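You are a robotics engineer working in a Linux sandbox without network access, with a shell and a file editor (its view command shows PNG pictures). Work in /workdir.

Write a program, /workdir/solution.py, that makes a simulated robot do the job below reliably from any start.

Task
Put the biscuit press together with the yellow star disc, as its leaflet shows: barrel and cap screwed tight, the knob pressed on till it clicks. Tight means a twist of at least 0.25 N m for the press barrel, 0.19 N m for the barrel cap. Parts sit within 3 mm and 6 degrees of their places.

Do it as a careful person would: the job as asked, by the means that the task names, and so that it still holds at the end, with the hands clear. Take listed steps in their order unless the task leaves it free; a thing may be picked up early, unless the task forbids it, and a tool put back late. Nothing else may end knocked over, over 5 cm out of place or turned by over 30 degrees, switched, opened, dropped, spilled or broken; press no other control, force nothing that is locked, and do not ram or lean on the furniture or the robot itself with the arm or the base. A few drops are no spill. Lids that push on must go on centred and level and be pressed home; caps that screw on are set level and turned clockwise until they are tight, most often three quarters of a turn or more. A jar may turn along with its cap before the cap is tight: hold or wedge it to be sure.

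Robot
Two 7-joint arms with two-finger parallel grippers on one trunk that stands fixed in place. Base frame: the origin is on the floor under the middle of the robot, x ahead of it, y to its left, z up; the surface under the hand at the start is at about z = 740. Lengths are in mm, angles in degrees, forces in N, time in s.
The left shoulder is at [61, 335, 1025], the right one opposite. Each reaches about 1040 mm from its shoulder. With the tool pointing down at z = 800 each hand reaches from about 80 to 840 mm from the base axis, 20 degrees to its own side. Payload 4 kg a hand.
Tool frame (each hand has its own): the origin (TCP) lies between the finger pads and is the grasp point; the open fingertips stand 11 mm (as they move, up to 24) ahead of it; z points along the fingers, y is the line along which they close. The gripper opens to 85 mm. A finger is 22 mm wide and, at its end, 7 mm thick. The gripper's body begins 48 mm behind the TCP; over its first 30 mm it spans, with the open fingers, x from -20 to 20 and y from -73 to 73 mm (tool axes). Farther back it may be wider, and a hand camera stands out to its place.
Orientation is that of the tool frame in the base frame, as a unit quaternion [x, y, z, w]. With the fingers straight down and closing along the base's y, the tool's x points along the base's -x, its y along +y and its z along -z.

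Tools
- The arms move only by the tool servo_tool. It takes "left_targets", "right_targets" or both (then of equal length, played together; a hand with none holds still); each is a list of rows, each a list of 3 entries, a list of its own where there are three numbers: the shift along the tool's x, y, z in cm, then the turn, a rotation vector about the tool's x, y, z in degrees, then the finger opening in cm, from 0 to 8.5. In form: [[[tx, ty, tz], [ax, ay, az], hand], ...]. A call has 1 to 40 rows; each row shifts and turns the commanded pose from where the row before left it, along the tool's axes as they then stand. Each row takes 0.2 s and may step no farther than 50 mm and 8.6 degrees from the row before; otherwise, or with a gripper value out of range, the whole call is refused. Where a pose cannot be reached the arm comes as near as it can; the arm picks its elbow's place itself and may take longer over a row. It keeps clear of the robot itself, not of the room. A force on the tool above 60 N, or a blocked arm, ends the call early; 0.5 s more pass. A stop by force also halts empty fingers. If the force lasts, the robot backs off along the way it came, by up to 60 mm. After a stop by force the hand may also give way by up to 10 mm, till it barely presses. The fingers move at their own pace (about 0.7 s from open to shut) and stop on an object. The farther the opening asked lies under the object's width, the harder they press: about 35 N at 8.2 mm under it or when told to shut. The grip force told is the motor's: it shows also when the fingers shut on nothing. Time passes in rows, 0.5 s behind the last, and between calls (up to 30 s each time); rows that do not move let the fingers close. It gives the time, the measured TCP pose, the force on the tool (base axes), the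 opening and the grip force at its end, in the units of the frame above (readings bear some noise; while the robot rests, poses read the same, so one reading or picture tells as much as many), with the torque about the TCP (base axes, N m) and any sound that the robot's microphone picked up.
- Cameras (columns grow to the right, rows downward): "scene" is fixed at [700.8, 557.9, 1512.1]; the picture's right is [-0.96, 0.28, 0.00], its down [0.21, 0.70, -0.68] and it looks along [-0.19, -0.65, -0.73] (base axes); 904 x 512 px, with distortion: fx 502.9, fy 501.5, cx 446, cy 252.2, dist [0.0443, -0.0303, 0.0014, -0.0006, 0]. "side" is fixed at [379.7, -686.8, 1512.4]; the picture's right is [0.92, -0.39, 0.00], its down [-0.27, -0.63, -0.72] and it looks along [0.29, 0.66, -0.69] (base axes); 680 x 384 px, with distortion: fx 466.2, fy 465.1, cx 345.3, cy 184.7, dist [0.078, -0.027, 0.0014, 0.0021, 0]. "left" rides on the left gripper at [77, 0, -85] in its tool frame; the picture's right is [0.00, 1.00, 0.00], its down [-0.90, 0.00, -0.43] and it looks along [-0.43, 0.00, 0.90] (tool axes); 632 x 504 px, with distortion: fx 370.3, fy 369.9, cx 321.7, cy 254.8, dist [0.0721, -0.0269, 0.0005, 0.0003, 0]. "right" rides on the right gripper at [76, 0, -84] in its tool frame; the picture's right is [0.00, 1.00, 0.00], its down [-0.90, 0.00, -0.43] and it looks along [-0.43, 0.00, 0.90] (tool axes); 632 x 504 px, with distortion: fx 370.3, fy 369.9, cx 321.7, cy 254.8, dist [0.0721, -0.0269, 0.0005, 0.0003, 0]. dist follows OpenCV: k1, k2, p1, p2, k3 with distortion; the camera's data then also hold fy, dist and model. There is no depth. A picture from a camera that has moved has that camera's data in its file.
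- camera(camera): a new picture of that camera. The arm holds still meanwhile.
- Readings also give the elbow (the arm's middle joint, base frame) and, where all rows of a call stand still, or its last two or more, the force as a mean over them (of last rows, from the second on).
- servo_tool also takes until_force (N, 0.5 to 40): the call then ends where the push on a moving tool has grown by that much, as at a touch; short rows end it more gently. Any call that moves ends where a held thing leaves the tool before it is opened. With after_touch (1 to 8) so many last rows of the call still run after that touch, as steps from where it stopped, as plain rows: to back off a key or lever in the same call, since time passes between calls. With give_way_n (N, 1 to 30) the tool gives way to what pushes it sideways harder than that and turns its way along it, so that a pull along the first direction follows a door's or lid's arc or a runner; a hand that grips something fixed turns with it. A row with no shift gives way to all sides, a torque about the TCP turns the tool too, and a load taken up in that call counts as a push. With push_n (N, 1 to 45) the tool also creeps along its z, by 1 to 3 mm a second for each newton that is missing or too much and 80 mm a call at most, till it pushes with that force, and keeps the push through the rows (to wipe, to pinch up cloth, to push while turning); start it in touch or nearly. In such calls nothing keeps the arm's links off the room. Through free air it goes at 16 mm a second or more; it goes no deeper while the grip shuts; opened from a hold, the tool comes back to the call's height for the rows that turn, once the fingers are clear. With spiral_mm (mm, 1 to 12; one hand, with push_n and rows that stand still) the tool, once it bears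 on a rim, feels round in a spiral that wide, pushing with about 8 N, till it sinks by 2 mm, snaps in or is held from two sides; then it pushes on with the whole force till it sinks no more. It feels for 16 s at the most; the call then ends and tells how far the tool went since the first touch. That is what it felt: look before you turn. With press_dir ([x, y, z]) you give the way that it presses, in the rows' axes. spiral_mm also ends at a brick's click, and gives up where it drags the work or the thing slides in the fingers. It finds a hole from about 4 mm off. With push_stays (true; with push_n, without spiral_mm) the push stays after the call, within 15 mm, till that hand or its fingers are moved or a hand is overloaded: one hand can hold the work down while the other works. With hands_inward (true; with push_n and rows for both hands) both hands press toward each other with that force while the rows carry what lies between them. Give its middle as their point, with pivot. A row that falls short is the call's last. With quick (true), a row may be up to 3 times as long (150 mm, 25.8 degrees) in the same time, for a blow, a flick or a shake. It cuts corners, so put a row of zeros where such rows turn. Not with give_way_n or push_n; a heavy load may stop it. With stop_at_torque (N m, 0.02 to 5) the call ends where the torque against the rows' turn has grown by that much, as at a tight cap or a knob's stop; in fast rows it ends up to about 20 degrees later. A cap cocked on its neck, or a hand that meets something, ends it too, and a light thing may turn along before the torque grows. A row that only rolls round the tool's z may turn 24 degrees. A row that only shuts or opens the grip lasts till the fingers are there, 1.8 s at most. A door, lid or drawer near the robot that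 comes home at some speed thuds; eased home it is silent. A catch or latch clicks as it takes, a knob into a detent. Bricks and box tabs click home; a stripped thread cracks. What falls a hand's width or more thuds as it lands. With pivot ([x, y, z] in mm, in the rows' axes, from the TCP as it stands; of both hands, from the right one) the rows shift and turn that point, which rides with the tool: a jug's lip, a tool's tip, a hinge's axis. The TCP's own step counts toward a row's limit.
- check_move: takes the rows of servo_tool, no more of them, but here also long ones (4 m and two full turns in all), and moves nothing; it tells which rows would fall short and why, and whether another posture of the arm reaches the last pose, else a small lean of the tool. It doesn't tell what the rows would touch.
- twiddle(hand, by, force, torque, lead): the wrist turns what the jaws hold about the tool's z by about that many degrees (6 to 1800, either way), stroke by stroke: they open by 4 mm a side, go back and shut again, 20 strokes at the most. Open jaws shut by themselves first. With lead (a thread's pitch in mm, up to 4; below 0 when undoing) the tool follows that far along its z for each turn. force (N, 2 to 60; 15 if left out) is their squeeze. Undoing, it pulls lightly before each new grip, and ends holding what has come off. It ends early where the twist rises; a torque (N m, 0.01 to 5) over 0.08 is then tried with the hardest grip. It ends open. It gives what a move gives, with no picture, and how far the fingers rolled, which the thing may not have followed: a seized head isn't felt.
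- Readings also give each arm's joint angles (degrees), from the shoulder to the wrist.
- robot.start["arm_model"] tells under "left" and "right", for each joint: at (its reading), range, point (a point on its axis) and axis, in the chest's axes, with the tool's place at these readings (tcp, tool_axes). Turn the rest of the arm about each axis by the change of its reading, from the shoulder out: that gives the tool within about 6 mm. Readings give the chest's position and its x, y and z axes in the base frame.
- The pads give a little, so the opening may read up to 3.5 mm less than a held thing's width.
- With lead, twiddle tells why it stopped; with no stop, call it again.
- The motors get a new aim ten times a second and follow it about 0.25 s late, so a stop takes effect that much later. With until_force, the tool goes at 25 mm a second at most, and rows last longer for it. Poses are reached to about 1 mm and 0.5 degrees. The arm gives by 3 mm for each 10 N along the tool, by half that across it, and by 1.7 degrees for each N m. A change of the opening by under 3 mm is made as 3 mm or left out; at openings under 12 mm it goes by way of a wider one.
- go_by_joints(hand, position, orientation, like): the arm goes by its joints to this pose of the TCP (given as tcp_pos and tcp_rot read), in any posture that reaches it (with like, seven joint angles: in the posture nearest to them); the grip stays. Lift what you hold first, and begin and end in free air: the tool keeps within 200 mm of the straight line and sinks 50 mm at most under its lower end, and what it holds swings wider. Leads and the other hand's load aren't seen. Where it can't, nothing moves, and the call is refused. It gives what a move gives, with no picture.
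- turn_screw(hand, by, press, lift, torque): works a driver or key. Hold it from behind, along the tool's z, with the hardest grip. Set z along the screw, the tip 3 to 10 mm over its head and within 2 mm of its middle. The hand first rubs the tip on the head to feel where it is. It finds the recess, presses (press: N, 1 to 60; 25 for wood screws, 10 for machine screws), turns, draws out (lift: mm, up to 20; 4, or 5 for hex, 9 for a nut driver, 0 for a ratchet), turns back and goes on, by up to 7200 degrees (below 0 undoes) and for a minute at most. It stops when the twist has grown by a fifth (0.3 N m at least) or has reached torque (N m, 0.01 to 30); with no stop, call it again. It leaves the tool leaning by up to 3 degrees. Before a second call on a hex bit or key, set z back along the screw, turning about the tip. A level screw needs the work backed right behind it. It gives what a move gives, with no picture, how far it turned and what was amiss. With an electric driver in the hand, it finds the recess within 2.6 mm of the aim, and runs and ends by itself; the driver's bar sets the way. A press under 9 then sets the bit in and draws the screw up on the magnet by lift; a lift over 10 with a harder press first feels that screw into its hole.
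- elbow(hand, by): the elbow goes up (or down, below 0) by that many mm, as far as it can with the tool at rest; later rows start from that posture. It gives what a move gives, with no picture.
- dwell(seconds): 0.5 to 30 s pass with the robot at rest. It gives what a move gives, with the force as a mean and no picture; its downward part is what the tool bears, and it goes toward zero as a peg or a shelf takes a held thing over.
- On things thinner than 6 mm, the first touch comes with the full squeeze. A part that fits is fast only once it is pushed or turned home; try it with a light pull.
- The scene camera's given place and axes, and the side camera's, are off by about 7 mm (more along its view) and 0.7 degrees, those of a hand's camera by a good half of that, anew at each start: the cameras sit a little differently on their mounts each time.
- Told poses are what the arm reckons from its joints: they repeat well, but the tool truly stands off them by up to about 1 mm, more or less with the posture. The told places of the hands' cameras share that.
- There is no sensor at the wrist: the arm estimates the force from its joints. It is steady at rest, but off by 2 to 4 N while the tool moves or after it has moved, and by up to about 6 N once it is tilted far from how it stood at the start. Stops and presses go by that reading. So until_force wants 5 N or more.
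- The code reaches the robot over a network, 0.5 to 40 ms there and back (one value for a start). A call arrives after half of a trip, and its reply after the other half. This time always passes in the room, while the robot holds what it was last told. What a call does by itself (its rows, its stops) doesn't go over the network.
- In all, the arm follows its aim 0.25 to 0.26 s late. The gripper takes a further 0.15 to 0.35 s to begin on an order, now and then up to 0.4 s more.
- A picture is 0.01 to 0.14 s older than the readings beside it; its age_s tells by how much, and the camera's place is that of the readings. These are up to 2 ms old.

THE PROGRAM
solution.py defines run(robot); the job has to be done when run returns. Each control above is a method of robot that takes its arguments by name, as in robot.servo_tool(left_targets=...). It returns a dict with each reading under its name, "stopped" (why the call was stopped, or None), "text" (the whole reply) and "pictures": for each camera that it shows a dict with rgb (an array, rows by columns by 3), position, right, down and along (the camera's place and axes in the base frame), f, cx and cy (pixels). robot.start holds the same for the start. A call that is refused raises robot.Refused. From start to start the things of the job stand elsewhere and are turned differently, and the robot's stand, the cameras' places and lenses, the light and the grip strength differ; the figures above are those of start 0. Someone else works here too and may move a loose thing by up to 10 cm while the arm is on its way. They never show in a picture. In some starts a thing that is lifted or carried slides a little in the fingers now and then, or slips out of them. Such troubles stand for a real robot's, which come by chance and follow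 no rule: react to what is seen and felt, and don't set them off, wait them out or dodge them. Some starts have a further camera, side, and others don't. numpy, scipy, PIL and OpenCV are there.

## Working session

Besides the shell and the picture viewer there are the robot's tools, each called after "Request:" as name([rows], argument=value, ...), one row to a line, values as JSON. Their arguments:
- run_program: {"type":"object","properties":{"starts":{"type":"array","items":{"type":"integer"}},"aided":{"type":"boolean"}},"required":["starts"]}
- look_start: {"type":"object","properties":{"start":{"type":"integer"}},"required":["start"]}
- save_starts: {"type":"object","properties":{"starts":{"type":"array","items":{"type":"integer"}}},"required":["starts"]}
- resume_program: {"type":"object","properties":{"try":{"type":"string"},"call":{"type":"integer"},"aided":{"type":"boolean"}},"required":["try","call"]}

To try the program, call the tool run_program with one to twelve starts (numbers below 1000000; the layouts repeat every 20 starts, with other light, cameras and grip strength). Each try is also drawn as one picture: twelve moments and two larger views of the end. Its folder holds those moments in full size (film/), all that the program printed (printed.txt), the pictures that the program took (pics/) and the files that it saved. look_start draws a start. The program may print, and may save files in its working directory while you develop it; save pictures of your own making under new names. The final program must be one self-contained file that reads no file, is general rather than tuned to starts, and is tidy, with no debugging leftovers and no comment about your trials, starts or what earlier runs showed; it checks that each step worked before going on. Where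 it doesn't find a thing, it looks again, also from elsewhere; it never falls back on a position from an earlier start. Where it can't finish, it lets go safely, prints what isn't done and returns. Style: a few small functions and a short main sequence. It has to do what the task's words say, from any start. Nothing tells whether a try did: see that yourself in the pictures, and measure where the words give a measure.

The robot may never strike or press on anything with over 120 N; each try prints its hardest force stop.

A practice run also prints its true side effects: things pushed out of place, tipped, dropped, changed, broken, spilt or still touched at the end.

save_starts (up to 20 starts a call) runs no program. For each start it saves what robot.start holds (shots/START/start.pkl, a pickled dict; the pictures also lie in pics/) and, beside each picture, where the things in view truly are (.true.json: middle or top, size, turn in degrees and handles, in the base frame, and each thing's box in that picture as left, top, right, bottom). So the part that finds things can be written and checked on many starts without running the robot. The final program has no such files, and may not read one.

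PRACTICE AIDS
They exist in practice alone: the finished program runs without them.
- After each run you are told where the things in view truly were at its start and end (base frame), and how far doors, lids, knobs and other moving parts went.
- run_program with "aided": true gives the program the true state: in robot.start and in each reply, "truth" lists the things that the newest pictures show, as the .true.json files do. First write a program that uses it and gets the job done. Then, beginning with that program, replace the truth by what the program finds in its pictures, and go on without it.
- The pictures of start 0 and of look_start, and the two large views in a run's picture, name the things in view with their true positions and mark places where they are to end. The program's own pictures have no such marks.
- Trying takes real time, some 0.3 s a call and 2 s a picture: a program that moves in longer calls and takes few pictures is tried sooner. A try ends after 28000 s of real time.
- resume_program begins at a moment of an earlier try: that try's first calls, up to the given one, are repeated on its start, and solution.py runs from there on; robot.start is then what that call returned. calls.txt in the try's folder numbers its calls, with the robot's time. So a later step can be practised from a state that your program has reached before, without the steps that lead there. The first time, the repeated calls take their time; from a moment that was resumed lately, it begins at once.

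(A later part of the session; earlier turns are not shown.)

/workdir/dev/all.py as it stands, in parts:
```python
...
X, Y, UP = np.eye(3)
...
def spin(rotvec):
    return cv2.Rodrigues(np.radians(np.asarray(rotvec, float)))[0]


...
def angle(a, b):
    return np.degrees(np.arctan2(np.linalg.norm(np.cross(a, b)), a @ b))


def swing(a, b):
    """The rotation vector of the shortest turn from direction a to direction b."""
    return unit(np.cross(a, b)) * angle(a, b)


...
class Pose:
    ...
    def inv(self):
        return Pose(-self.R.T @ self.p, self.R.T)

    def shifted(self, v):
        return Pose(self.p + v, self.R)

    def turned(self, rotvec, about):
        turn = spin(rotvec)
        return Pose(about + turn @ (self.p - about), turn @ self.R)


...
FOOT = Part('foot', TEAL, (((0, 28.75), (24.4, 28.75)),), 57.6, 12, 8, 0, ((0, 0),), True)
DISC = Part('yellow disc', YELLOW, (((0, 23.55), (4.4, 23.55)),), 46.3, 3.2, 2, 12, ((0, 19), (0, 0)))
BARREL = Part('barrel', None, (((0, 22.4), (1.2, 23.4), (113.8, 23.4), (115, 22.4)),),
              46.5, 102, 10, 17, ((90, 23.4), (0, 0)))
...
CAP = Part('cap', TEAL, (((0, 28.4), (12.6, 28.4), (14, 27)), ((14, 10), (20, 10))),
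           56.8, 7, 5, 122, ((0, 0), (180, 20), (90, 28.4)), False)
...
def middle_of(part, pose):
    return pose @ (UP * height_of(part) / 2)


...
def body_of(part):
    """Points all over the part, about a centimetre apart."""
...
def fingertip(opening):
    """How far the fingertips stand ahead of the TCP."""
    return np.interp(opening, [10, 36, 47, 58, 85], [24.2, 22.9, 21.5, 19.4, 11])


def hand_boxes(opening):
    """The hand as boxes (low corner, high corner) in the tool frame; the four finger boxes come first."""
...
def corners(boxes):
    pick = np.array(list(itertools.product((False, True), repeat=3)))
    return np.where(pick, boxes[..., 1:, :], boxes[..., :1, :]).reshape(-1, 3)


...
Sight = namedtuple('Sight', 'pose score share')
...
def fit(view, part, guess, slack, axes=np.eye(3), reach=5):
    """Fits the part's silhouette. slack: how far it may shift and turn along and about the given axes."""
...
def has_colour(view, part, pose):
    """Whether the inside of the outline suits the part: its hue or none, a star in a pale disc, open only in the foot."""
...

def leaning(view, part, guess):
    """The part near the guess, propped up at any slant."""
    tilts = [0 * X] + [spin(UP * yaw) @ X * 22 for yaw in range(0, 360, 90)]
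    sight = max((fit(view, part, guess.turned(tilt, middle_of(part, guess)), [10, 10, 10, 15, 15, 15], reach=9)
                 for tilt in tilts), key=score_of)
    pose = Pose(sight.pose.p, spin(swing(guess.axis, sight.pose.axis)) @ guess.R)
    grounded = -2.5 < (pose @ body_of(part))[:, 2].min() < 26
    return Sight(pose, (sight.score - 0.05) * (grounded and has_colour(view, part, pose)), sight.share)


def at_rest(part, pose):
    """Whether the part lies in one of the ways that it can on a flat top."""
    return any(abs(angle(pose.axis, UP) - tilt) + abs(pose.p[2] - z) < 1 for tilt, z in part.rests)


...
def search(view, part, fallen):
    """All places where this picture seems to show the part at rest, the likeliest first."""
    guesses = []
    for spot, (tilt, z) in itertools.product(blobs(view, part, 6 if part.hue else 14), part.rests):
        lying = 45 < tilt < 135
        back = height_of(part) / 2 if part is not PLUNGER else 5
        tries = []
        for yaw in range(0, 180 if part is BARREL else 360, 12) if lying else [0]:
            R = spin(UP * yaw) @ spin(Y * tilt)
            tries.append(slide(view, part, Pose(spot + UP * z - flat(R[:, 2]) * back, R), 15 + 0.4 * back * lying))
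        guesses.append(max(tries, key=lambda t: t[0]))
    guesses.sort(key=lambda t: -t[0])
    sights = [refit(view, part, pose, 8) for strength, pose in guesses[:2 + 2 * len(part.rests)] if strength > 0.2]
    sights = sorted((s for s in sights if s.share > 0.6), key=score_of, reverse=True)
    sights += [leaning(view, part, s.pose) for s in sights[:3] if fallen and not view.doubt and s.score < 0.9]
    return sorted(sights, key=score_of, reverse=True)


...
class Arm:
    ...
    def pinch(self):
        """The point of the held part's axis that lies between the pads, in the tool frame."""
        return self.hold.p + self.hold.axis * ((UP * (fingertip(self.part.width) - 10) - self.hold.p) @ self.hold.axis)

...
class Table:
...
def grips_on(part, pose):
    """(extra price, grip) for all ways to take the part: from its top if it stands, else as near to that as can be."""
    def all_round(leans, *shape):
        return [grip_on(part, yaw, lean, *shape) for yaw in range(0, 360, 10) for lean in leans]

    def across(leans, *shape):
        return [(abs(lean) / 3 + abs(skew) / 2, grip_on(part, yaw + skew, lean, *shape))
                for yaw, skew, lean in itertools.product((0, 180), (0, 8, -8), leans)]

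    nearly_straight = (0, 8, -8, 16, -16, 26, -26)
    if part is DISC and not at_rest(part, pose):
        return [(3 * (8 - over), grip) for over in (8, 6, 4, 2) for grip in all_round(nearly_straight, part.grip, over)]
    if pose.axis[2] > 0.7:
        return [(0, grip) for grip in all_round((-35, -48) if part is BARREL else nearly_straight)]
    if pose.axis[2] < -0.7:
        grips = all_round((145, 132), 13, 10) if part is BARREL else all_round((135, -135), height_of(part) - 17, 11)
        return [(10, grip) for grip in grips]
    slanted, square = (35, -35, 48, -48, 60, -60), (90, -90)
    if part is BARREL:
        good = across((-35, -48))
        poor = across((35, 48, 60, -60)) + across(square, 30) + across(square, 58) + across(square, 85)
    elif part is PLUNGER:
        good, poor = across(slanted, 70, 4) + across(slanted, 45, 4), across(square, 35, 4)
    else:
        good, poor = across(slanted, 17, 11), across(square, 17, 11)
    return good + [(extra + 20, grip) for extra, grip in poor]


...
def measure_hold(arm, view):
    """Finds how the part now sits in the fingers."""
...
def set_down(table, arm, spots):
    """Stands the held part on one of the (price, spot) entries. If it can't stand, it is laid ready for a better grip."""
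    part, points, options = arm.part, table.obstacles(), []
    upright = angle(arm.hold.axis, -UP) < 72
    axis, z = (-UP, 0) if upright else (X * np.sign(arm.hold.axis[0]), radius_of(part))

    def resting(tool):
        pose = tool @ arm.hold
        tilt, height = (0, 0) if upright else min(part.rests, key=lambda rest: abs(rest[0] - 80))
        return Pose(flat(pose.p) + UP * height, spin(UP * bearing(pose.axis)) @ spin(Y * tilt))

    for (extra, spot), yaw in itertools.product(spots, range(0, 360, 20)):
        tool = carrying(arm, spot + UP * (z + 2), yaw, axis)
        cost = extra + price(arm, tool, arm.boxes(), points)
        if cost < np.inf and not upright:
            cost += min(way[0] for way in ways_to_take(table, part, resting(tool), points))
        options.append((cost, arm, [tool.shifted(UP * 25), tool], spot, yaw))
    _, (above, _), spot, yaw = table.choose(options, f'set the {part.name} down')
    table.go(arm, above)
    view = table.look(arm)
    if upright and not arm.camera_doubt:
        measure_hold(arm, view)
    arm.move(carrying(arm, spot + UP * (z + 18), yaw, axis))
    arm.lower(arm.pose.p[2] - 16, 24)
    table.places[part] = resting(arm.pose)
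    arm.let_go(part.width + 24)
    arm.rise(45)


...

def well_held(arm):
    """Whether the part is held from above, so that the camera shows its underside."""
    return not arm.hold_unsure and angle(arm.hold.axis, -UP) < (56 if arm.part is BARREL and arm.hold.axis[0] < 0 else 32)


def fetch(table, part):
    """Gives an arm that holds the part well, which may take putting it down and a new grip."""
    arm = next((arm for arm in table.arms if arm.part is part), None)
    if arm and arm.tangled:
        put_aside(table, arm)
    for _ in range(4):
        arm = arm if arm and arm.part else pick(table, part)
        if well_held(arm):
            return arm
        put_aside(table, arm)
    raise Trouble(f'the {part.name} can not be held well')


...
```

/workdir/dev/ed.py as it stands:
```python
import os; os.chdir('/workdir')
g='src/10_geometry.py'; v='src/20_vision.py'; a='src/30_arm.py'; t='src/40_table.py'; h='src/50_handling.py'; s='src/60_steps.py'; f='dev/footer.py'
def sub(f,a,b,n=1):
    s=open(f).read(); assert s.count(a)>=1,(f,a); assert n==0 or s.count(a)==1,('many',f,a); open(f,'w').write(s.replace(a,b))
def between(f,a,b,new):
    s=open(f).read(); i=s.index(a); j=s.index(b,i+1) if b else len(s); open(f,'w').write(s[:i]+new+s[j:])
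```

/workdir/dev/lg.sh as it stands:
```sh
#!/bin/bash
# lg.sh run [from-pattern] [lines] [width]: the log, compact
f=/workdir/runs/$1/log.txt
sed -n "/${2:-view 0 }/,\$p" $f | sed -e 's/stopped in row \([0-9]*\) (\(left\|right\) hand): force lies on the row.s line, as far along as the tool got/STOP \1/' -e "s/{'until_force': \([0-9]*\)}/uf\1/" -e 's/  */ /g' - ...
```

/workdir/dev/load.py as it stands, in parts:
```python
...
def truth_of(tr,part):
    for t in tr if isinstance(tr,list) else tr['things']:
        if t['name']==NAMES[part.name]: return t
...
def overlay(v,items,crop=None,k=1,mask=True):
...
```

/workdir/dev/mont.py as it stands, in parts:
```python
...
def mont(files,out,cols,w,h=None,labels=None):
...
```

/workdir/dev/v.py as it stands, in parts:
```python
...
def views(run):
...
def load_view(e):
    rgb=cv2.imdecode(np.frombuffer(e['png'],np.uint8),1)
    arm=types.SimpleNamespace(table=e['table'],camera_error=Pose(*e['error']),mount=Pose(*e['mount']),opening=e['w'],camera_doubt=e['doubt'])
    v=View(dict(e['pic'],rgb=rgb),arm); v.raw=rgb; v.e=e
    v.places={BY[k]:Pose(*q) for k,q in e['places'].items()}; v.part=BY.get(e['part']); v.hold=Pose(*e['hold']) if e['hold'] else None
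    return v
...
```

```bash
cd /workdir; dev/lg.sh 043_start131 'insert the yellow disc slipped' 60 210
```

```text
 159.2 c103 TROUBLE in insert the yellow disc slipped out of the fingers
 159.2 c103 > withdraw 
 159.2 c103 = lose LOST yellow disc [ 505.3 -242.1 0. ]
 160.1 c104 . R 1 [ 509.1 -238.1 124.4] yaw -133 lean 15.8 w 50.8 F [-1.8, -2.0, 1.3] J [16 40 -2 85 9 68 25] ez 605 
 160.8 c105 . R 1 [ 509.1 -238.1 124.4] yaw -133 lean 15.8 w 50.8 F [-1.8, -1.9, 1.2] J [16 40 -2 85 9 68 25] ez 605 
 162.3 c106 . R 5 [ 521.1 -225.5 187.2] yaw -133 lean 15.8 w 50.8 F [-3.1, -0.4, 0.2] J [16 38 -2 77 9 79 26] ez 616 
 162.3 c106 > survey 
 163.8 c108 . R 4 [ 529.3 -222.4 299.7] yaw -140 lean 0.4 w 84.9 F [-1.5, -0.2, -2.0] J [10 24 -3 77 1 79 26] ez 669 
 163.8 c109 view 25 right
 165.8 c111 . R 5 [ 659.7 -228.8 299.4] yaw -160 lean 0.3 w 84.9 F [-1.9, 0.2, 0.4] J [10 45 2 41 -1 95 11] ez 583 
 165.8 c112 view 26 right
 165.8 c112 = survey cap [639.6 70.1 0. ] ax [0. 0. 1.]; barrel [ 488.5 -166.6 23.4] ax [-0.9 0.5 0. ]; knob [ 699.5 -236.9 0. ] ax [0. 0. 1.]; plunger [722.2 13.2 0. ] ax [0. 0. 1.]; foot [502.2 -2.6 0. ] ax [
 165.8 c112 > fit_part yellow disc
 165.8 c112 > place_foot 
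 165.8 c112 > insert yellow disc
 165.8 c112 > pick yellow disc
 169.4 c114 . R 9 [ 521.2 -305.6 84.9] yaw -160 lean 10.1 w 62.8 F [-2.8, -1.7, 1.3] J [ 9 41 5 91 1 57 14] ez 601 
 169.4 c115 view 27 right
 169.4 c115 = see yellow disc [ 520.1 -307.4 14.7] score 0.87 share 1.00 err [-1.8 -0.3 -4.1] true [522.0, -307.0, 761.0] tilt 0 yaw 69.0
 170.4 c116 . R 2 [ 522.9 -306.1 59. ] yaw -160 lean 10.2 w 62.8 F [-2.7, -1.1, 1.8] J [ 8 44 4 91 1 54 14] ez 587 
 172.3 c117 . R 7 uf10 [ 521.5 -305.9 30.5] yaw -160 lean 10.7 w 62.8 F [-0.4, 0.8, -1.3] J [ 9 47 5 92 2 51 14] ez 572 
 173.2 c118 . R 2 [ 522.5 -306.2 30.3] yaw -160 lean 10.7 w 62.8 F [-1.2, 0.2, -0.9] J [ 9 47 5 92 2 51 14] ez 571 
 173.2 c119 view 28 right
 173.2 c119 = see yellow disc [ 520.8 -307.1 19. ] score 0.99 share 1.00 err [-1.2 -0.1 0.2] true [522.0, -307.0, 761.0] tilt 0 yaw 69.0
 174.8 c120 . R 1 [ 522.8 -305.3 32.3] yaw -160 lean 10.6 w 46.5 F [-0.9, 1.0, 2.3] J [ 8 47 4 92 1 51 14] ez 572 
 175.6 c121 . R 1 [ 522.8 -305.4 32.3] yaw -160 lean 10.6 w 46.5 F [-0.9, 1.0, 2.3] J [ 8 47 4 92 1 51 14] ez 572 
 176.7 c122 . R 3 [ 522.2 -306.2 55.5] yaw -160 lean 10.7 w 46.5 F [-1.3, 0.0, 0.3] J [ 9 44 5 91 2 54 14] ez 585 
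 180.6 c124 . R 16 [486.6 60. 62.9] yaw -165 lean 10.3 w 46.5 F [-2.0, 0.9, 1.7] J [ 40 56 1 62 -6 71 -22] ez 517 
 180.6 c125 view 29 right
 180.6 c125 > measure_hold 
 180.6 c125 = measure_hold yellow disc moved [-1. 0.7 1.3] (underside [-1. 0.6 1.2]) turned [ 1.7 0.1 -0.3] scores 0.89 err [-1.3 -0.5 -1.1] true [485.0, 60.0, 792.0] tilt 2 yaw 66.0
 180.6 c125 = see foot [502.2 -2.5 0. ] score 0.99 share 0.86 err [-0.8 -0.5 0.2] true [503.0, -2.0, 752.0] tilt 0 yaw -83.0
 181.9 c126 . R 3 [505.6 0.3 52.6] yaw -165 lean 10.6 w 46.5 F [-2.2, -1.2, -0.2] J [ 36 55 2 67 -4 68 -18] ez 525 
 183.2 c127 . R 4 [505.5 -0.2 57.2] yaw -166 lean 7.6 w 46.5 F [1.1, -1.3, -0.6] J [ 43 45 8 90 -2 40 -23] ez 583 
 184.5 c128 . R 4 uf10 [506.1 -0.3 48.3] yaw -166 lean 7.8 w 46.5 F [0.5, -1.4, 0.2] J [ 44 46 8 90 -2 38 -23] ez 579 
 186.9 c129 . R 9 uf10 [494.7 -3.2 48.9] yaw -166 lean 7.8 w 46.5 F [-0.4, -1.2, 0.7] J [ 44 44 8 93 -1 37 -24] ez 584 
 188.4 c130 . R 1 [494.8 -3.2 48.8] yaw -166 lean 7.5 w 60.5 F [0.3, -0.5, 1.1] J [ 44 45 8 92 -2 37 -23] ez 584 
 189.1 c131 . R 1 [494.8 -3.2 48.9] yaw -166 lean 7.5 w 60.5 F [0.4, -0.6, 1.1] J [ 44 45 8 92 -2 37 -23] ez 584 
 190.4 c132 . R 4 [495. -3.2 88.9] yaw -166 lean 7.5 w 60.5 F [-0.1, -2.1, 1.8] J [ 44 41 8 91 -1 43 -23] ez 603 
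 190.4 c132 > feel_top yellow disc
 191.6 c134 . R 3 [502. -2.5 88.3] yaw -165 lean 0.1 w 60.5 F [-1.5, -1.9, 1.6] J [ 39 45 5 81 -4 54 -18] ez 583 
 191.6 c135 view 30 right
 191.6 c135 = see foot [502.5 -2.5 0. ] score 0.90 share 1.00 err [-0.5 -0.5 0.2] true [503.0, -2.0, 752.0] tilt 0 yaw -83.0
 193.2 c136 . R 2 [502.7 -1.9 74.5] yaw -165 lean 0.3 w 0.0 F [-1.0, -0.7, 1.2] J [ 39 46 5 82 -4 52 -18] ez 576 
 193.9 c137 . R 1 [502.7 -1.9 74.5] yaw -165 lean 0.3 w 0.0 F [-1.0, -0.7, 1.2] J [ 39 46 5 82 -4 52 -18] ez 576 
 194.6 c138 . R 1 [502.7 -1.9 74.5] yaw -165 lean 0.3 w 0.0 F [-1.0, -0.7, 1.2] J [ 39 46 5 82 -4 52 -18] ez 576 
 199.0 c139 . R 28 uf6 [503.7 -2.2 50.1] yaw -165 lean 0.3 w 0.0 F [-0.4, -1.4, 2.7] J [ 39 48 4 82 -4 50 -18] ez 564 STOP 20
 200.5 c140 . R 12 uf6 [503.1 -2.9 49.9] yaw -165 lean 0.3 w 0.0 F [-0.4, -1.7, 1.8] J [ 39 48 4 83 -4 50 -18] ez 565 STOP 5
 201.9 c141 . R 4 [501.8 -3.1 98. ] yaw -165 lean 0.3 w 0.0 F [-1.3, 0.6, -0.8] J [ 39 44 5 81 -4 55 -19] ez 587 
 201.9 c141 = feel_top 9.5
 201.9 c141 > centre yellow disc
 202.9 c143 . R 2 [503. -2. 96.8] yaw -165 lean 0.3 w 66.5 F [-2.0, 0.7, -0.4] J [ 39 44 4 81 -4 55 -18] ez 587 
 202.9 c144 view 31 right
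 202.9 c144 = see foot [501.8 -2.5 0. ] score 0.96 share 1.00 err [-0.2 0.5 0.2] true [502.0, -3.0, 752.0] tilt 0 yaw -83.0
 205.8 c145 . R 11 uf10 [501.8 -2.4 46.3] yaw -165 lean 0.2 w 66.5 F [-0.2, 0.8, 2.2] J [ 39 48 4 83 -4 48 -18] ez 565 
 207.3 c146 . R 1 [502.1 -2.4 47.3] yaw -165 lean 0.2 w 41.6 F [-0.5, 1.5, 1.9] J [ 39 48 4 83 -4 49 -18] ez 564 
 208.0 c147 . R 1 [502.1 -2.5 47.2] yaw -165 lean 0.2 w 41.6 F [-0.5, 1.5, 1.9] J [ 39 48 4 83 -4 49 -18] ez 564 
 209.1 c148 . R 1 [502.1 -2.5 47.2] yaw -165 lean 0.2 w 66.5 F [-0.3, 1.1, 1.7] J [ 39 48 4 83 -4 49 -18] ez 564 
 209.8 c149 . R 1 [502.1 -2.5 47.2] yaw -165 lean 0.2 w 66.5 F [-0.3, 1.1, 1.8] J [ 39 48 4 83 -4 49 -18] ez 564 
 212.3 c150 . R 10 uf10 [502.1 -2.7 47. ] yaw -105 lean 0.3 w 66.5 F [-1.4, -0.1, 0.5] J [ 30 49 -12 83 12 49 29] ez 561 
```

```bash
cd /workdir/dev; export OMP_NUM_THREADS=1 OPENBLAS_NUM_THREADS=1; python3 - <<'E'
from v import *
V=views('043_start131'); ims=[]
for n in (27,28,29,30,31,33):
    v=V[n]; print(n,truth_of(v.e['truth'],DISC),truth_of(v.e['truth'],FOOT)['centre'])
    it=[(DISC,v.places[DISC])] if DISC in v.places else [(FOOT,v.places[FOOT])]+([(DISC,v.tool@v.hold)] if v.part else [])
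    ims.append(overlay(v,it,40,3,False))
mont.mont(ims,'m1.png',3,500,420,(27,28,29,30,31,33))
E
```

```text
27 {'name': 'yellow star disc', 'centre': [522.0, -307.0, 761.0], 'size': [47.0, 47.0, 5.0], 'yaw': 69.0, 'tilt': 0, 'foot_top_z': [759.0, 764.0]} [503.0, -2.0, 752.0]
28 {'name': 'yellow star disc', 'centre': [522.0, -307.0, 761.0], 'size': [47.0, 47.0, 5.0], 'yaw': 69.0, 'tilt': 0, 'foot_top_z': [759.0, 764.0]} [503.0, -2.0, 752.0]
29 {'name': 'yellow star disc', 'centre': [485.0, 60.0, 792.0], 'size': [47.0, 47.0, 5.0], 'yaw': 66.0, 'tilt': 2, 'foot_top_z': [788.0, 796.0]} [503.0, -2.0, 752.0]
30 {'name': 'yellow star disc', 'centre': [500.0, -1.0, 760.0], 'size': [47.0, 47.0, 5.0], 'yaw': 65.0, 'tilt': 30, 'foot_top_z': [745.0, 776.0]} [503.0, -2.0, 752.0]
31 {'name': 'yellow star disc', 'centre': [499.0, -2.0, 760.0], 'size': [47.0, 47.0, 5.0], 'yaw': 65.0, 'tilt': 28, 'foot_top_z': [745.0, 775.0]} [502.0, -3.0, 752.0]
33 {'name': 'yellow star disc', 'centre': [504.0, -3.0, 760.0], 'size': [47.0, 47.0, 5.0], 'yaw': 64.0, 'tilt': 24, 'foot_top_z': [747.0, 773.0]} [506.0, -4.0, 752.0]
```

View /workdir/dev/m1.png

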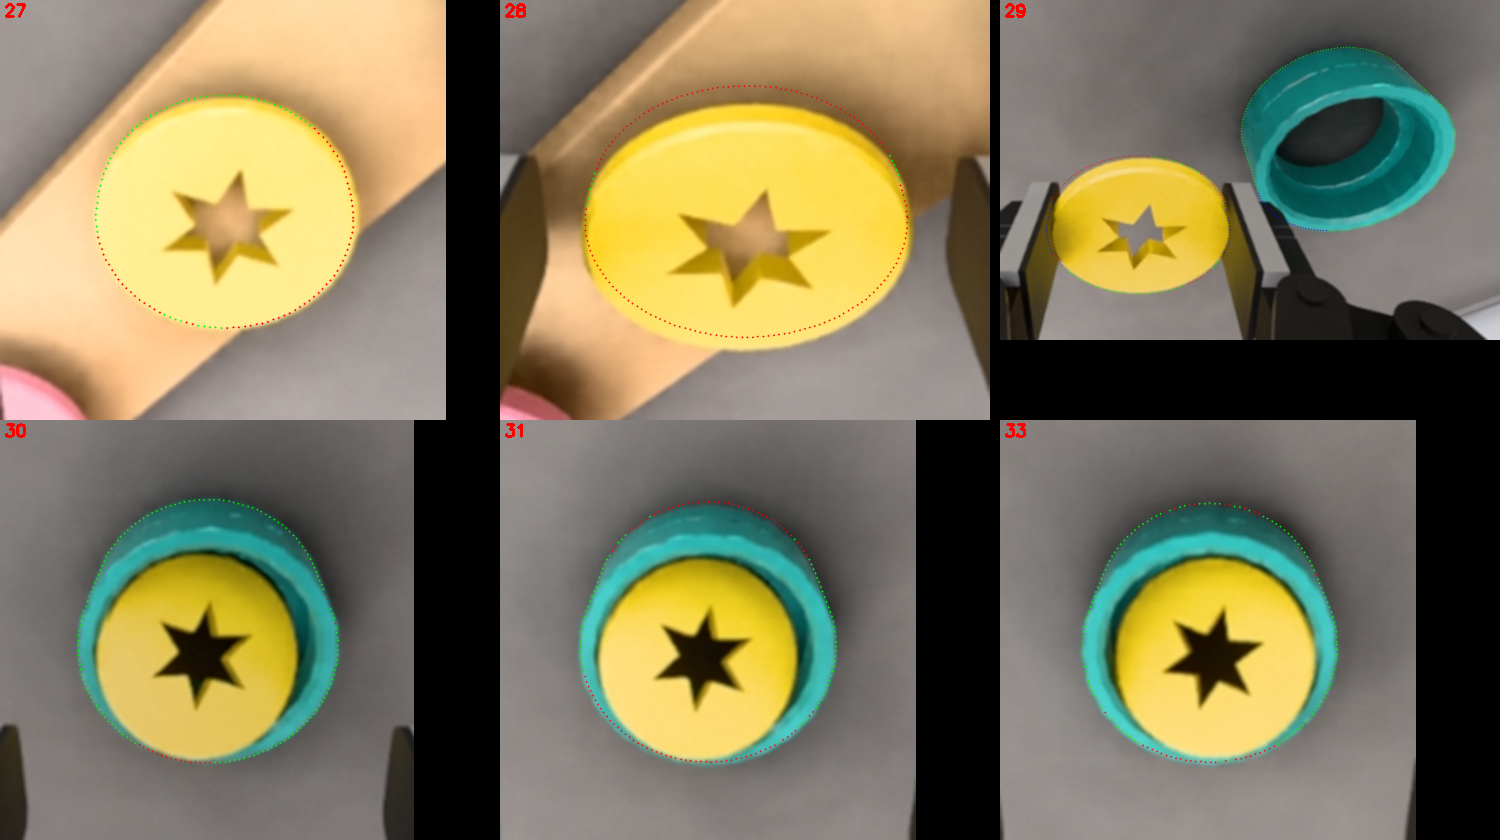

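```bash
cd /workdir; dev/lg.sh 043_start135 'insert the knob slipped' 48 200 | grep -v "place_foot\|fit_part\|> insert"; echo; dev/lg.sh 043_start136 'insert the knob slipped' 90 200 | grep  "TROUBLE\|= see\|measure\|> set\|> pick\|survey"
```

```text
 746.5 c451 TROUBLE in insert the knob slipped out of the fingers
 746.5 c451 > withdraw 
 746.5 c451 = lose LOST knob [486.4 36.6 0. ]
 747.6 c452 . L 1 [487.1 34.1 163.5] yaw 107 lean 8.1 w 40.7 F [0.7, 0.0, -0.9] J [ 50 41 23 76 -10 71 45] ez 601 
 748.3 c453 . L 1 [487.1 34.1 163.5] yaw 107 lean 8.1 w 40.7 F [0.8, -0.1, -0.8] J [ 50 41 23 76 -10 71 45] ez 601 
 749.8 c454 . L 5 [489.3 25.8 227.5] yaw 107 lean 8.1 w 40.7 F [0.8, -1.0, -0.5] J [50 38 22 68 -8 82 44] ez 613 
 749.8 c454 > survey 
 751.5 c456 . L 3 [493.8 5.9 300.1] yaw 100 lean 0.4 w 85.3 F [0.4, -1.4, -0.6] J [ 46 33 19 63 -10 86 50] ez 635 
 751.5 c457 view 65 left
 755.9 c458 . L 15 [440. 500. 274.7] yaw 120 lean 0.4 w 85.3 F [-0.1, -1.4, -0.1] J [ 3 18 37 94 -12 72 96] ez 684 
 757.7 c459 . L elbow 0 {'by': 300} [440.1 500.1 274.8] yaw 120 lean 0.4 w 85.3 F [-0.3, -0.8, -0.6] J [-20 16 6 93 -2 70 86] ez 689 left hand out of reach, approached as far as the arm can: row 1
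 760.4 c461 . R 11 [ 636. -208.2 298.8] yaw -100 lean 0.0 w 85.3 F [-0.4, 0.2, 0.5] J [16 41 10 49 -6 91 72] ez 603 
 760.4 c462 view 66 right
 763.5 c464 . R 10 [452.6 56.9 298.8] yaw -100 lean 0.2 w 85.3 F [-1.9, -0.7, -0.8] J [48 34 8 60 -4 86 38] ez 632 
 763.5 c465 view 67 right
 763.5 c465 = survey foot [399.3 3.7 0. ] ax [0. 0. 1.]; knob [443.7 30.8 0. ] ax [0. 0. 1.] clutter 346
 763.5 c465 > pick knob
 767.0 c467 . R 9 [448.2 32.8 86.3] yaw -150 lean 25.9 w 62.4 F [0.6, 1.0, 0.6] J [ 46 62 16 50 -17 95 -3] ez 478 
 767.0 c468 view 68 right
 767.0 c468 = see knob [443.5 27.2 28.5] score 0.94 share 1.00 err [-0.5 -1.8 0.2] true [444.0, 29.0, 754.0] tilt 180 yaw 84.0
 767.0 c468 TROUBLE in pick the knob does not lie as it did
 767.0 c468 > withdraw 
 768.7 c469 . R 1 [448. 33. 86.8] yaw -150 lean 26.0 w 76.4 F [0.6, 0.9, 0.5] J [ 46 62 16 50 -17 95 -3] ez 478 
 769.4 c470 . R 1 [448. 32.9 86.7] yaw -150 lean 26.0 w 76.4 F [0.5, 0.9, 0.5] J [ 46 62 16 50 -17 95 -3] ez 478 
 770.9 c471 . R 5 [472. 47.1 144.3] yaw -150 lean 26.0 w 76.4 F [0.3, -0.3, 0.5] J [ 44 65 16 34 -17 109 -5] ez 463 
 770.9 c471 > pick knob
 775.2 c472 . R 18 [ 439.6 -499.9 276.3] yaw -120 lean 0.1 w 76.4 F [-0.3, 1.0, -1.6] J [-7 17 23 93 -7 71 91] ez 687 
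 778.9 c474 . L 15 [451.5 31.7 78.3] yaw 30 lean 45.0 w 62.4 F [-1.1, -0.1, -0.5] J [ 5 64 -29 68 -10 80 129] ez 471 
 780.1 c475 . L elbow 0 {'by': 300} [451.5 32. 78.4] yaw 30 lean 44.9 w 62.4 F [-1.3, -0.1, 0.7] J [ 11 61 -14 68 -21 82 137] ez 487 left hand out of reach, approached as far as the arm can: row 1
 780.1 c476 view 69 left
 780.1 c476 = see knob [443.1 29.6 28.5] score 0.99 share 1.00 err [-0.9 0.6 0.2] true [444.0, 29.0, 754.0] tilt 180 yaw 84.0
 781.2 c477 . L 2 [450.2 34.5 53.3] yaw 30 lean 45.0 w 62.4 F [-2.2, -0.6, 0.6] J [ 11 64 -15 68 -21 80 138] ez 473 
 783.1 c478 . L 7 uf10 [451.2 33.3 25.4] yaw 30 lean 45.0 w 62.4 F [-0.1, -1.0, -0.6] J [ 11 66 -15 68 -20 78 139] ez 454 
 784.0 c479 . L 2 [450.7 33.7 25.6] yaw 30 lean 44.9 w 62.4 F [-0.5, -1.3, -0.9] J [ 11 66 -15 68 -20 78 139] ez 455 
 784.0 c480 view 70 left
 784.0 c480 = see knob [443.2 29.5 28.5] score 1.00 share 1.00 err [-0.8 0.5 0.2] true [444.0, 29.0, 754.0] tilt 180 yaw 84.0
 785.6 c481 . L 1 [450.7 33.7 25.5] yaw 30 lean 44.9 w 35.7 F [-0.5, -1.1, -0.8] J [ 11 66 -15 68 -20 78 139] ez 455 
 786.3 c482 . L 1 [450.7 33.7 25.5] yaw 30 lean 44.9 w 35.7 F [-0.5, -1.2, -0.9] J [ 11 66 -15 68 -20 78 139] ez 455 
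 787.4 c483 . L 3 [450.6 33.5 50.4] yaw 30 lean 44.9 w 35.7 F [-1.1, -0.2, -0.4] J [ 11 64 -14 68 -21 80 139] ez 472 
 787.4 c483 > set_down left
 794.8 c485 . L 24 [561.4 -16.6 53.5] yaw 60 lean 45.1 w 35.7 F [0.1, 1.8, -1.9] J [61 70 20 52 24 79 60] ez 426 
 794.8 c486 view 71 left

 950.4 c553 TROUBLE in insert the knob slipped out of the fingers
 953.8 c556 > survey 
 960.9 c563 = survey foot [456.4 2.2 0. ] ax [0. 0. 1.]; knob [ 631.9 -145.3 0. ] ax [0. 0. 1.] clutter 343
 960.9 c563 > pick knob
 964.5 c566 = see knob [ 629.2 -143.9 28.5] score 1.00 share 1.00 err [0.2 0.1 0.2] true [629.0, -144.0, 754.0] tilt 180 yaw -51.0
 964.5 c566 TROUBLE in pick the knob does not lie as it did
 968.9 c569 > pick knob
 971.2 c572 = see knob [ 629.5 -145. 28.5] score 0.92 share 1.00 err [ 0.5 -1. 0.2] true [629.0, -144.0, 754.0] tilt 180 yaw -51.0
 975.1 c576 = see knob [ 629.8 -146.3 28.5] score 0.93 share 1.00 err [ 0.8 -2.3 0.2] true [629.0, -144.0, 754.0] tilt 180 yaw -51.0
 979.4 c579 TROUBLE in pick the knob slipped out of the fingers
 982.8 c582 > survey 
 989.8 c588 = survey foot [456.4 2.2 0. ] ax [0. 0. 1.]; knob [ 626.9 -141.5 0. ] ax [0. 0. 1.] clutter 343
 989.8 c588 > pick knob
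 993.2 c591 = see knob [ 628.6 -143.8 28.5] score 1.00 share 1.00 err [-0.4 0.2 0.2] true [629.0, -144.0, 754.0] tilt 180 yaw -49.0
 993.2 c591 TROUBLE in pick the knob does not lie as it did
 997.7 c594 > pick knob
1001.2 c597 = see knob [ 628.5 -143.2 28.5] score 1.00 share 1.00 err [-0.5 0.8 0.2] true [629.0, -144.0, 754.0] tilt 180 yaw -49.0
1004.3 c600 = see knob [ 628.4 -143.3 28.5] score 0.94 share 1.00 err [-0.6 0.7 0.2] true [629.0, -144.0, 754.0] tilt 180 yaw -49.0
1008.2 c603 > set_down right
1024.1 c612 > pick knob
```

```bash
cd /workdir; dev/lg.sh 043_start135 ' view 71 left' 40 200 | grep -v "place_foot\|fit_part\|> insert"; echo;  dev/lg.sh 043_start136 '1008.2 c603 > set_down' 34 200 | grep -v "place_foot\|fit_part\|> insert"
```

```text
 794.8 c486 view 71 left
 795.8 c487 . L 2 [561.1 -18. 44.6] yaw 60 lean 45.1 w 35.7 F [1.2, -1.3, -2.2] J [61 71 20 51 23 78 60] ez 420 
 799.8 c488 . L 18 uf6 [561.3 -17.9 25.9] yaw 60 lean 45.1 w 35.7 F [0.9, -0.3, -1.7] J [61 73 19 51 23 77 59] ez 407 STOP 17
 801.0 c489 . L 1 [561.3 -17.9 25.8] yaw 60 lean 45.1 w 59.2 F [0.8, -0.4, -2.7] J [61 73 19 51 23 77 59] ez 407 
 801.8 c490 . L 1 [561.4 -17.9 25.9] yaw 60 lean 45.1 w 59.2 F [0.7, -0.3, -2.6] J [61 73 19 51 23 77 59] ez 408 
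 803.1 c491 . L 4 [561.3 -17.8 71.1] yaw 60 lean 45.1 w 59.2 F [0.2, 0.1, -2.2] J [61 69 19 51 24 80 61] ez 436 
 803.1 c491 > pick knob
 805.4 c493 . L 9 [569.1 -4.3 83.4] yaw 60 lean 11.1 w 62.4 F [0.2, -1.0, 1.3] J [ 23 53 -10 67 -4 61 93] ez 539 
 805.4 c494 view 72 left
 805.4 c494 = see knob [556.2 -28.4 11.3] score 0.70 share 1.00 err [-0.3 0.5 -0.1] true [563.0, -17.0, 756.0] tilt 67 yaw 167.0
 806.6 c495 . L 2 [565.1 -12.7 56.1] yaw 62 lean 11.1 w 62.4 F [1.0, -1.3, -0.4] J [ 24 55 -10 68 -4 58 91] ez 525 
 808.5 c496 . L 7 uf10 [564.3 -12.2 28.4] yaw 62 lean 11.1 w 62.4 F [0.2, -1.3, 0.8] J [24 57 -8 68 -5 55 92] ez 513 
 808.5 c497 view 73 left
 808.5 c497 = see knob [556.1 -28.5 11.3] score 0.85 share 1.00 err [-0.4 0.3 -0.1] true [563.0, -17.0, 756.0] tilt 67 yaw 167.0
 810.8 c498 . L 1 [564.5 -12.2 28.7] yaw 62 lean 11.1 w 35.3 F [-0.5, -1.6, 2.9] J [24 57 -8 68 -5 55 92] ez 513 
 811.5 c499 . L 1 [564.5 -12.2 28.7] yaw 62 lean 11.1 w 35.3 F [-0.2, -1.7, 2.9] J [24 57 -8 68 -5 55 92] ez 513 
 812.6 c500 . L 3 [565.5 -12.2 53.5] yaw 62 lean 11.1 w 35.3 F [0.3, -1.4, -0.8] J [24 55 -9 68 -5 58 92] ez 525 
 812.6 c500 > set_down left
 812.6 c500 TROUBLE in set_down there is no way to set the knob down
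 812.6 c500 > withdraw 
 814.1 c501 . L 5 [565.1 -11.9 118.3] yaw 62 lean 11.1 w 35.3 F [0.4, -1.5, -0.1] J [24 51 -9 64 -4 65 90] ez 552 
 814.1 c501 > set_down left
 814.1 c501 TROUBLE in set_down there is no way to set the knob down
 814.1 c501 > withdraw 
 815.7 c502 . L 5 [564.5 -11.5 183.1] yaw 62 lean 11.1 w 35.3 F [0.4, -1.4, -0.1] J [ 24 47 -10 59 -4 74 89] ez 572 
 815.7 c502 > set_down left
 815.7 c502 TROUBLE in set_down there is no way to set the knob down
 815.7 c502 > withdraw 
 817.3 c503 . L 5 [564. -11.9 247.7] yaw 62 lean 11.1 w 35.3 F [1.5, -1.1, 0.1] J [ 24 45 -10 51 -4 84 87] ez 583 
 817.3 c503 > set_down left
 817.3 c503 TROUBLE in set_down there is no way to set the knob down
```

```bash
cd /workdir; dev/lg.sh 043_start136 'set_down the foot slipped' 190 250 | grep  "TROUBLE\|= see\|measure\|> set\|> pick\|= survey\|view\|calib" | head -60
```

```text
 74.8 c33 TROUBLE in set_down the foot slipped out of the fingers
 80.6 c39 view 6 left
 89.5 c43 view 7 left
 99.3 c47 view 8 left
 106.8 c51 view 9 right
 113.3 c55 view 10 left
 113.3 c55 = survey barrel [800.5 -91.1 23.4] ax [-1. 0.1 0. ]; yellow disc [ 616.6 -259.6 19. ] ax [0. 0. 1.]; knob [ 814.4 -162.4 0. ] ax [0. 0. 1.]; plunger [626. -70.4 0. ] ax [0. 0. 1.]; cap [663.6 176.8 -0. ] ax [0. 0. 1.]; foot [656.5 127.9 -0
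 113.3 c55 > calibrate left
 113.3 c55 > pick foot
 116.9 c58 view 11 left
 116.9 c58 TROUBLE in see the foot is not seen where it was
 123.5 c64 view 12 left
 130.3 c68 view 13 right
 138.5 c72 view 14 left
 141.5 c75 view 15 left
 141.5 c75 = survey barrel [800.5 -91.1 23.4] ax [-1. 0.1 0. ]; yellow disc [ 616.8 -259.4 19. ] ax [0. 0. 1.]; knob [ 814.5 -162.3 0. ] ax [0. 0. 1.]; plunger [626.3 -72.1 0. ] ax [0. 0. 1.]; cap [666.7 184.2 -0. ] ax [0. 0. 1.]; foot [658.7 125.9 -
 141.5 c75 > calibrate left
 141.5 c75 > pick foot
 145.2 c78 view 16 left
 145.2 c78 TROUBLE in see the foot is not seen where it was
 153.7 c84 view 17 left
 160.0 c88 view 18 right
 166.6 c92 view 19 left
 170.6 c96 view 20 left
 181.3 c100 view 21 left
 181.3 c100 = survey barrel [795.6 -91.5 23.4] ax [-1. 0.1 0. ]; yellow disc [ 616.7 -259.5 19. ] ax [0. 0. 1.]; knob [ 814.3 -162.2 -0. ] ax [0. 0. 1.]; plunger [625.6 -70.3 0. ] ax [0. 0. 1.]; cap [662.4 185.9 -0. ] ax [0. 0. 1.]; foot [658.6 119.4
 181.3 c100 > calibrate left
 181.3 c100 > pick foot
 188.2 c103 view 22 left
 188.2 c103 TROUBLE in see the foot is not seen where it was
 194.2 c109 view 23 left
 200.4 c113 view 24 right
 208.9 c118 view 25 left
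 211.5 c121 view 26 left
 222.4 c125 view 27 left
 222.4 c125 = survey barrel [795.3 -91.5 23.4] ax [-1. 0.1 0. ]; yellow disc [ 616.6 -259.3 19. ] ax [0. 0. 1.]; knob [ 814.1 -162.2 -0. ] ax [0. 0. 1.]; plunger [625.7 -70.4 -0. ] ax [0. 0. 1.]; cap [662.4 186. -0. ] ax [0. 0. 1.]; foot [658.5 119.4
 222.4 c125 > calibrate left
 222.4 c125 > pick foot
 226.6 c128 view 28 left
 226.6 c128 TROUBLE in see the foot is not seen where it was
 234.4 c134 view 29 left
 240.9 c138 view 30 right
 249.1 c143 view 31 left
 249.1 c143 = survey barrel [795.5 -91.7 23.4] ax [-1. 0.1 0. ]; yellow disc [ 616.5 -259.6 19. ] ax [0. 0. 1.]; knob [ 814.2 -162.4 -0. ] ax [0. 0. 1.]; plunger [627.2 -73.4 -0. ] ax [0. 0. 1.]; cap [659.6 177.7 -0. ] ax [0. 0. 1.]; foot [658.6 119.
 249.1 c143 > calibrate left
 249.1 c143 > pick foot
 253.2 c146 view 32 left
 253.2 c146 TROUBLE in see the foot is not seen where it was
 261.4 c152 view 33 left
 267.8 c156 view 34 right
 274.3 c160 view 35 left
 277.7 c164 view 36 left
 287.9 c168 view 37 left
 287.9 c168 = survey barrel [795.3 -91.7 23.4] ax [-1. 0.1 0. ]; yellow disc [ 616.9 -259.4 19. ] ax [0. 0. 1.]; knob [ 814.6 -162.2 -0. ] ax [0. 0. 1.]; plunger [625.9 -70.2 -0. ] ax [0. 0. 1.]; cap [662.6 186. -0. ] ax [0. 0. 1.]; foot [658.4 119.4
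 287.9 c168 > calibrate left
 287.9 c168 > pick foot
 291.8 c171 view 38 left
 291.8 c171 TROUBLE in see the foot is not seen where it was
 300.8 c177 view 39 left
 307.2 c181 view 40 right
```

```bash
cd /workdir/dev; export OMP_NUM_THREADS=1 OPENBLAS_NUM_THREADS=1; python3 v.py 043_start136 10 11 12 16 22 44; python3 - <<'E'
from v import *
E=pickle.load(open('/workdir/runs/043_start136/views.pkl','rb'))
for n in (3,10,11,44,48): print(n,[(p.name,truth_of(E[n]['truth'],p) and (truth_of(E[n]['truth'],p)['centre'],truth_of(E[n]['truth'],p)['tilt'])) for p in (FOOT,CAP)])
E
```

```text
3 [('foot', ([736.0, 152.0, 752.0], 0)), ('cap', ([612.0, 106.0, 750.0], 0))]
10 [('foot', ([654.0, 124.0, 759.0], 14)), ('cap', ([662.0, 181.0, 750.0], 0))]
11 [('foot', ([654.0, 124.0, 759.0], 14)), ('cap', ([662.0, 181.0, 750.0], 0))]
44 [('foot', ([654.0, 124.0, 759.0], 14)), ('cap', ([662.0, 181.0, 750.0], 0))]
48 [('foot', ([464.0, 2.0, 752.0], 0)), ('cap', ([662.0, 181.0, 750.0], 0))]
```

View /workdir/dev/m1.png

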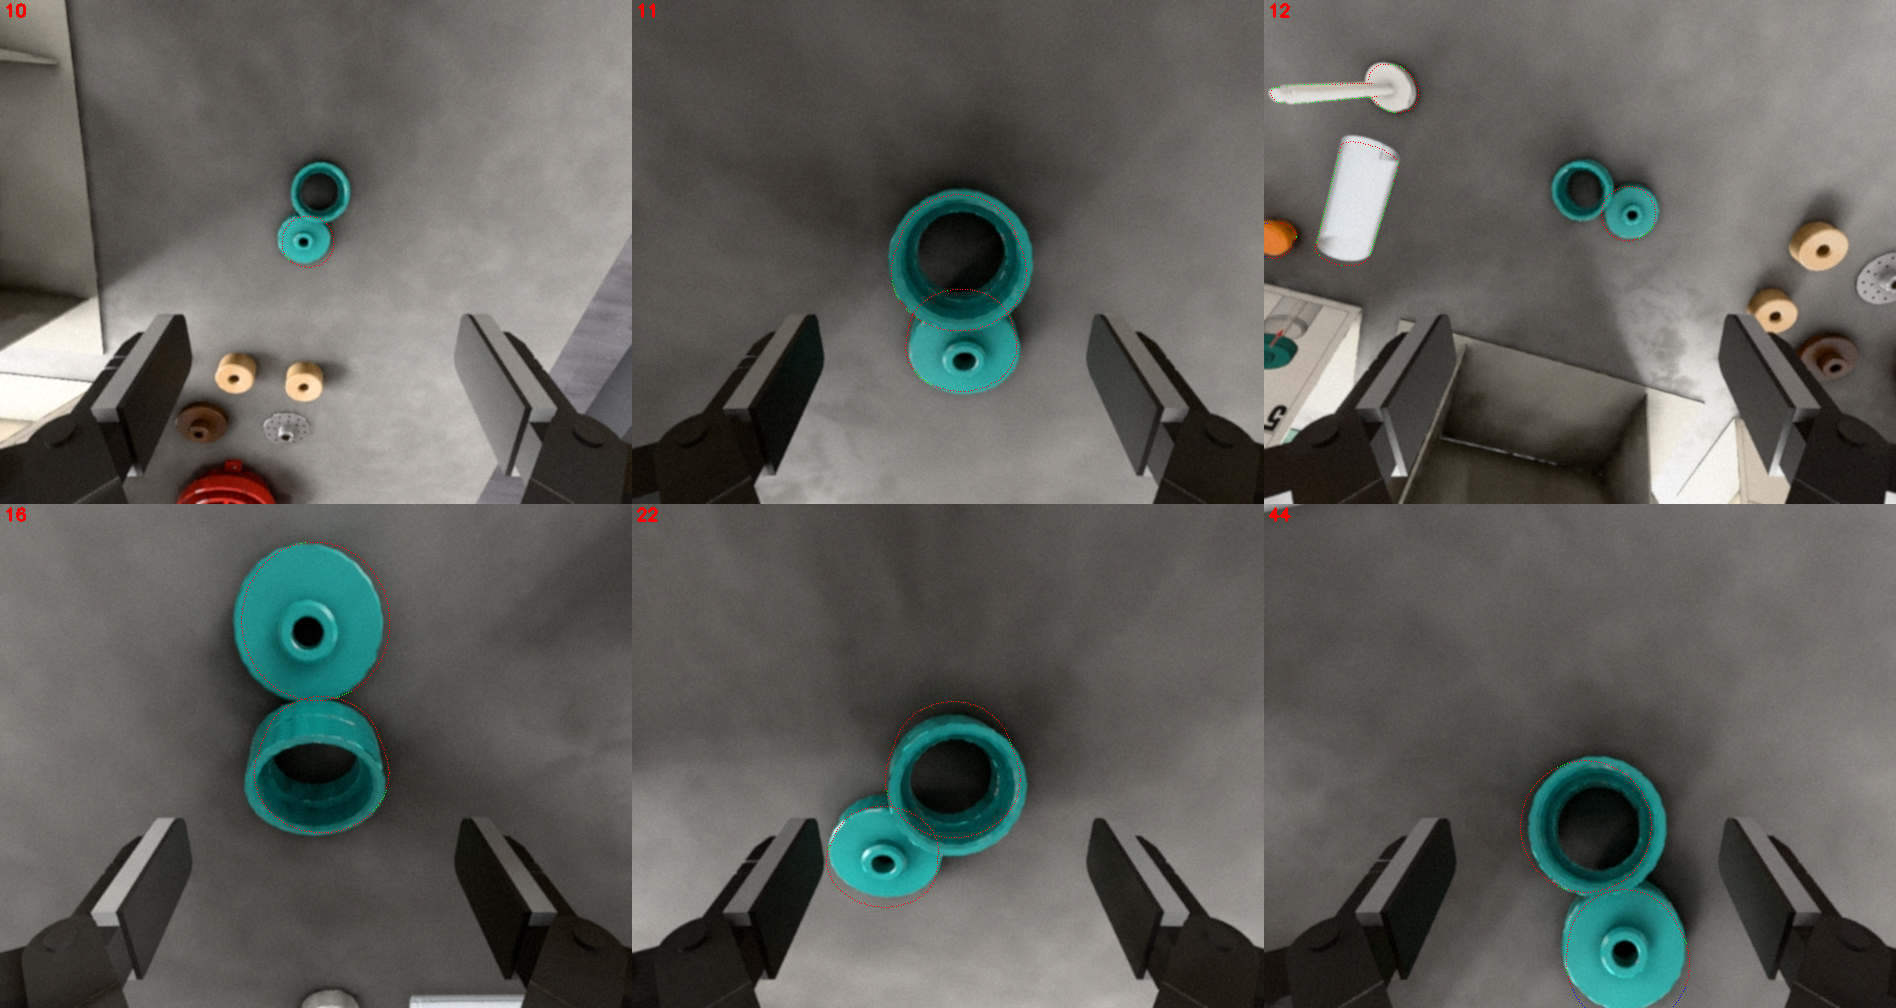

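```bash
cd /workdir/dev; export OMP_NUM_THREADS=1 OPENBLAS_NUM_THREADS=1
python3 - <<'E'
from ed import *
between(v,"def leaning","def at_rest",'''def leaning(view, part, guess):
    """The part near the guess, propped up at any slant. Where its distance is in doubt, it is taken to touch the table."""
    tilts = [0 * X] + [spin(UP * yaw) @ X * 22 for yaw in range(0, 360, 90)]
    sight = max((fit(view, part, guess.turned(tilt, middle_of(part, guess)), [10, 10, 10, 15, 15, 15], reach=9)
                 for tilt in tilts), key=score_of)
    pose = Pose(sight.pose.p, spin(swing(guess.axis, sight.pose.axis)) @ guess.R)
    lowest = (pose @ body_of(part))[:, 2].min()
    score = (sight.score - 0.05) * (-2.5 - view.doubt < lowest < 26 and has_colour(view, part, pose))
    way = middle_of(part, pose) - view.camera.p
    return Sight(pose.shifted(-way * lowest / way[2]) if view.doubt else pose, score, sight.share)


''')
sub(v,"if fallen and not view.doubt and s.score < 0.9]","if fallen and s.score < 0.9]")
sub(h,"slanted, square = (35, -35, 48, -48, 60, -60), (90, -90)","slanted, square = (35, -35, 48, -48, 60), (90, -90)")
sub(h,"across((35, 48, 60, -60)) + across(square, 30)","across((35, 48, 60, -60)) + across(square, 30)")
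sub(h,"""    upright = angle(arm.hold.axis, -UP) < 72
    axis, z = (-UP, 0) if upright else""","""    under = -(arm.hold.inv() @ corners(hand_boxes(part.width)))[:, 2].min()
    upright = angle(arm.hold.axis, -UP) < 72 and under < 12
    axis, z = (-UP, max(under, 0)) if upright else""")
between(h,"def well_held","def fetch",'''def well_held(arm):
    """Whether the part is held from above, so that the camera shows its underside; the disc, by the very fingertips."""
    if arm.hold_unsure or arm.part is DISC and arm.hold.p[2] < fingertip(DISC.width) - 1.5:
        return False
    return angle(arm.hold.axis, -UP) < (56 if arm.part is BARREL and arm.hold.axis[0] < 0 else 32)


''')
E
python3 - <<'E'
from v import *
import glob
out=[]
for f in sorted(glob.glob('/workdir/runs/0[34]*/views.pkl')):
    run=f.split('/')[-2]
    if int(run[:3])<30: continue
    E=pickle.load(open(f,'rb'))
    for e in E:
        if e['part']=='yellow disc':
            v=load_view(e); arm=types.SimpleNamespace(part=DISC,hold=v.hold,hold_unsure=False)
            arm.pinch=Arm.pinch.fget(arm); z0=v.hold.p[2]; measure_hold(arm,v)
            t=truth_of(e['truth'],DISC); zt=(v.tool.inv()@(np.array(t['centre'])-UP*742.2))[2] if t else 0
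            out.append('%s %.1f %.1f %.1f %.0f'%(run[1:].replace('_start','s'),z0,arm.hold.p[2],zt,angle(arm.hold.axis,-UP)))
print(' | '.join(out))
E
```

```text
30s108 23.0 23.4 22.5 8 | 30s117 23.1 23.8 22.3 1 | 30s118 23.1 24.1 22.2 16 | 30s119 22.2 22.5 21.7 9 | 30s120 22.8 23.3 22.3 8 | 30s121 23.0 24.2 23.0 1 | 30s122 22.8 23.9 22.3 1 | 30s123 22.7 24.1 23.1 1 | 30s124 22.0 23.3 22.4 0 | 30s125 23.2 23.6 22.7 1 | 31s117 23.5 24.0 23.3 1 | 31s118 23.2 23.7 22.2 16 | 31s119 23.5 25.1 23.2 8 | 31s121 22.3 22.6 21.2 0 | 31s122 22.8 23.7 22.6 1 | 31s125 22.3 22.8 21.9 1 | 32s117 22.9 23.6 22.8 1 | 32s118 22.2 23.1 22.4 8 | 32s119 23.4 23.4 22.7 9 | 32s121 22.8 24.3 22.6 0 | 32s122 22.9 24.0 23.2 1 | 32s123 23.3 24.2 23.6 1 | 33s117 23.3 24.1 23.1 0 | 33s119 23.1 23.8 22.3 1 | 33s121 22.8 23.8 22.0 0 | 33s123 22.8 23.9 22.6 1 | 34s117 22.5 23.2 22.4 1 | 34s118 22.5 23.1 21.3 16 | 34s119 23.0 23.5 23.1 9 | 34s121 22.1 23.1 21.8 8 | 34s122 22.7 23.2 22.4 1 | 34s123 23.2 24.2 22.8 1 | 35s126 22.7 23.8 22.6 1 | 35s127 23.8 24.2 23.6 9 | 35s128 23.5 24.2 22.8 1 | 35s129 23.4 24.5 23.4 8 | 36s130 21.6 23.0 22.5 3 | 36s130 22.0 23.5 22.1 1 | 36s130 23.6 24.3 23.3 1 | 36s131 23.4 24.2 23.3 7 | 36s132 23.1 23.8 23.1 0 | 36s134 23.3 24.8 23.2 8 | 43s131 14.3 15.6 14.2 11 | 43s132 23.3 24.0 23.0 7 | 43s133 23.2 24.6 22.6 7 | 43s135 22.0 23.3 21.1 0 | 43s136 23.2 24.3 23.2 7 | 43s137 25.8 26.0 24.4 16
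```

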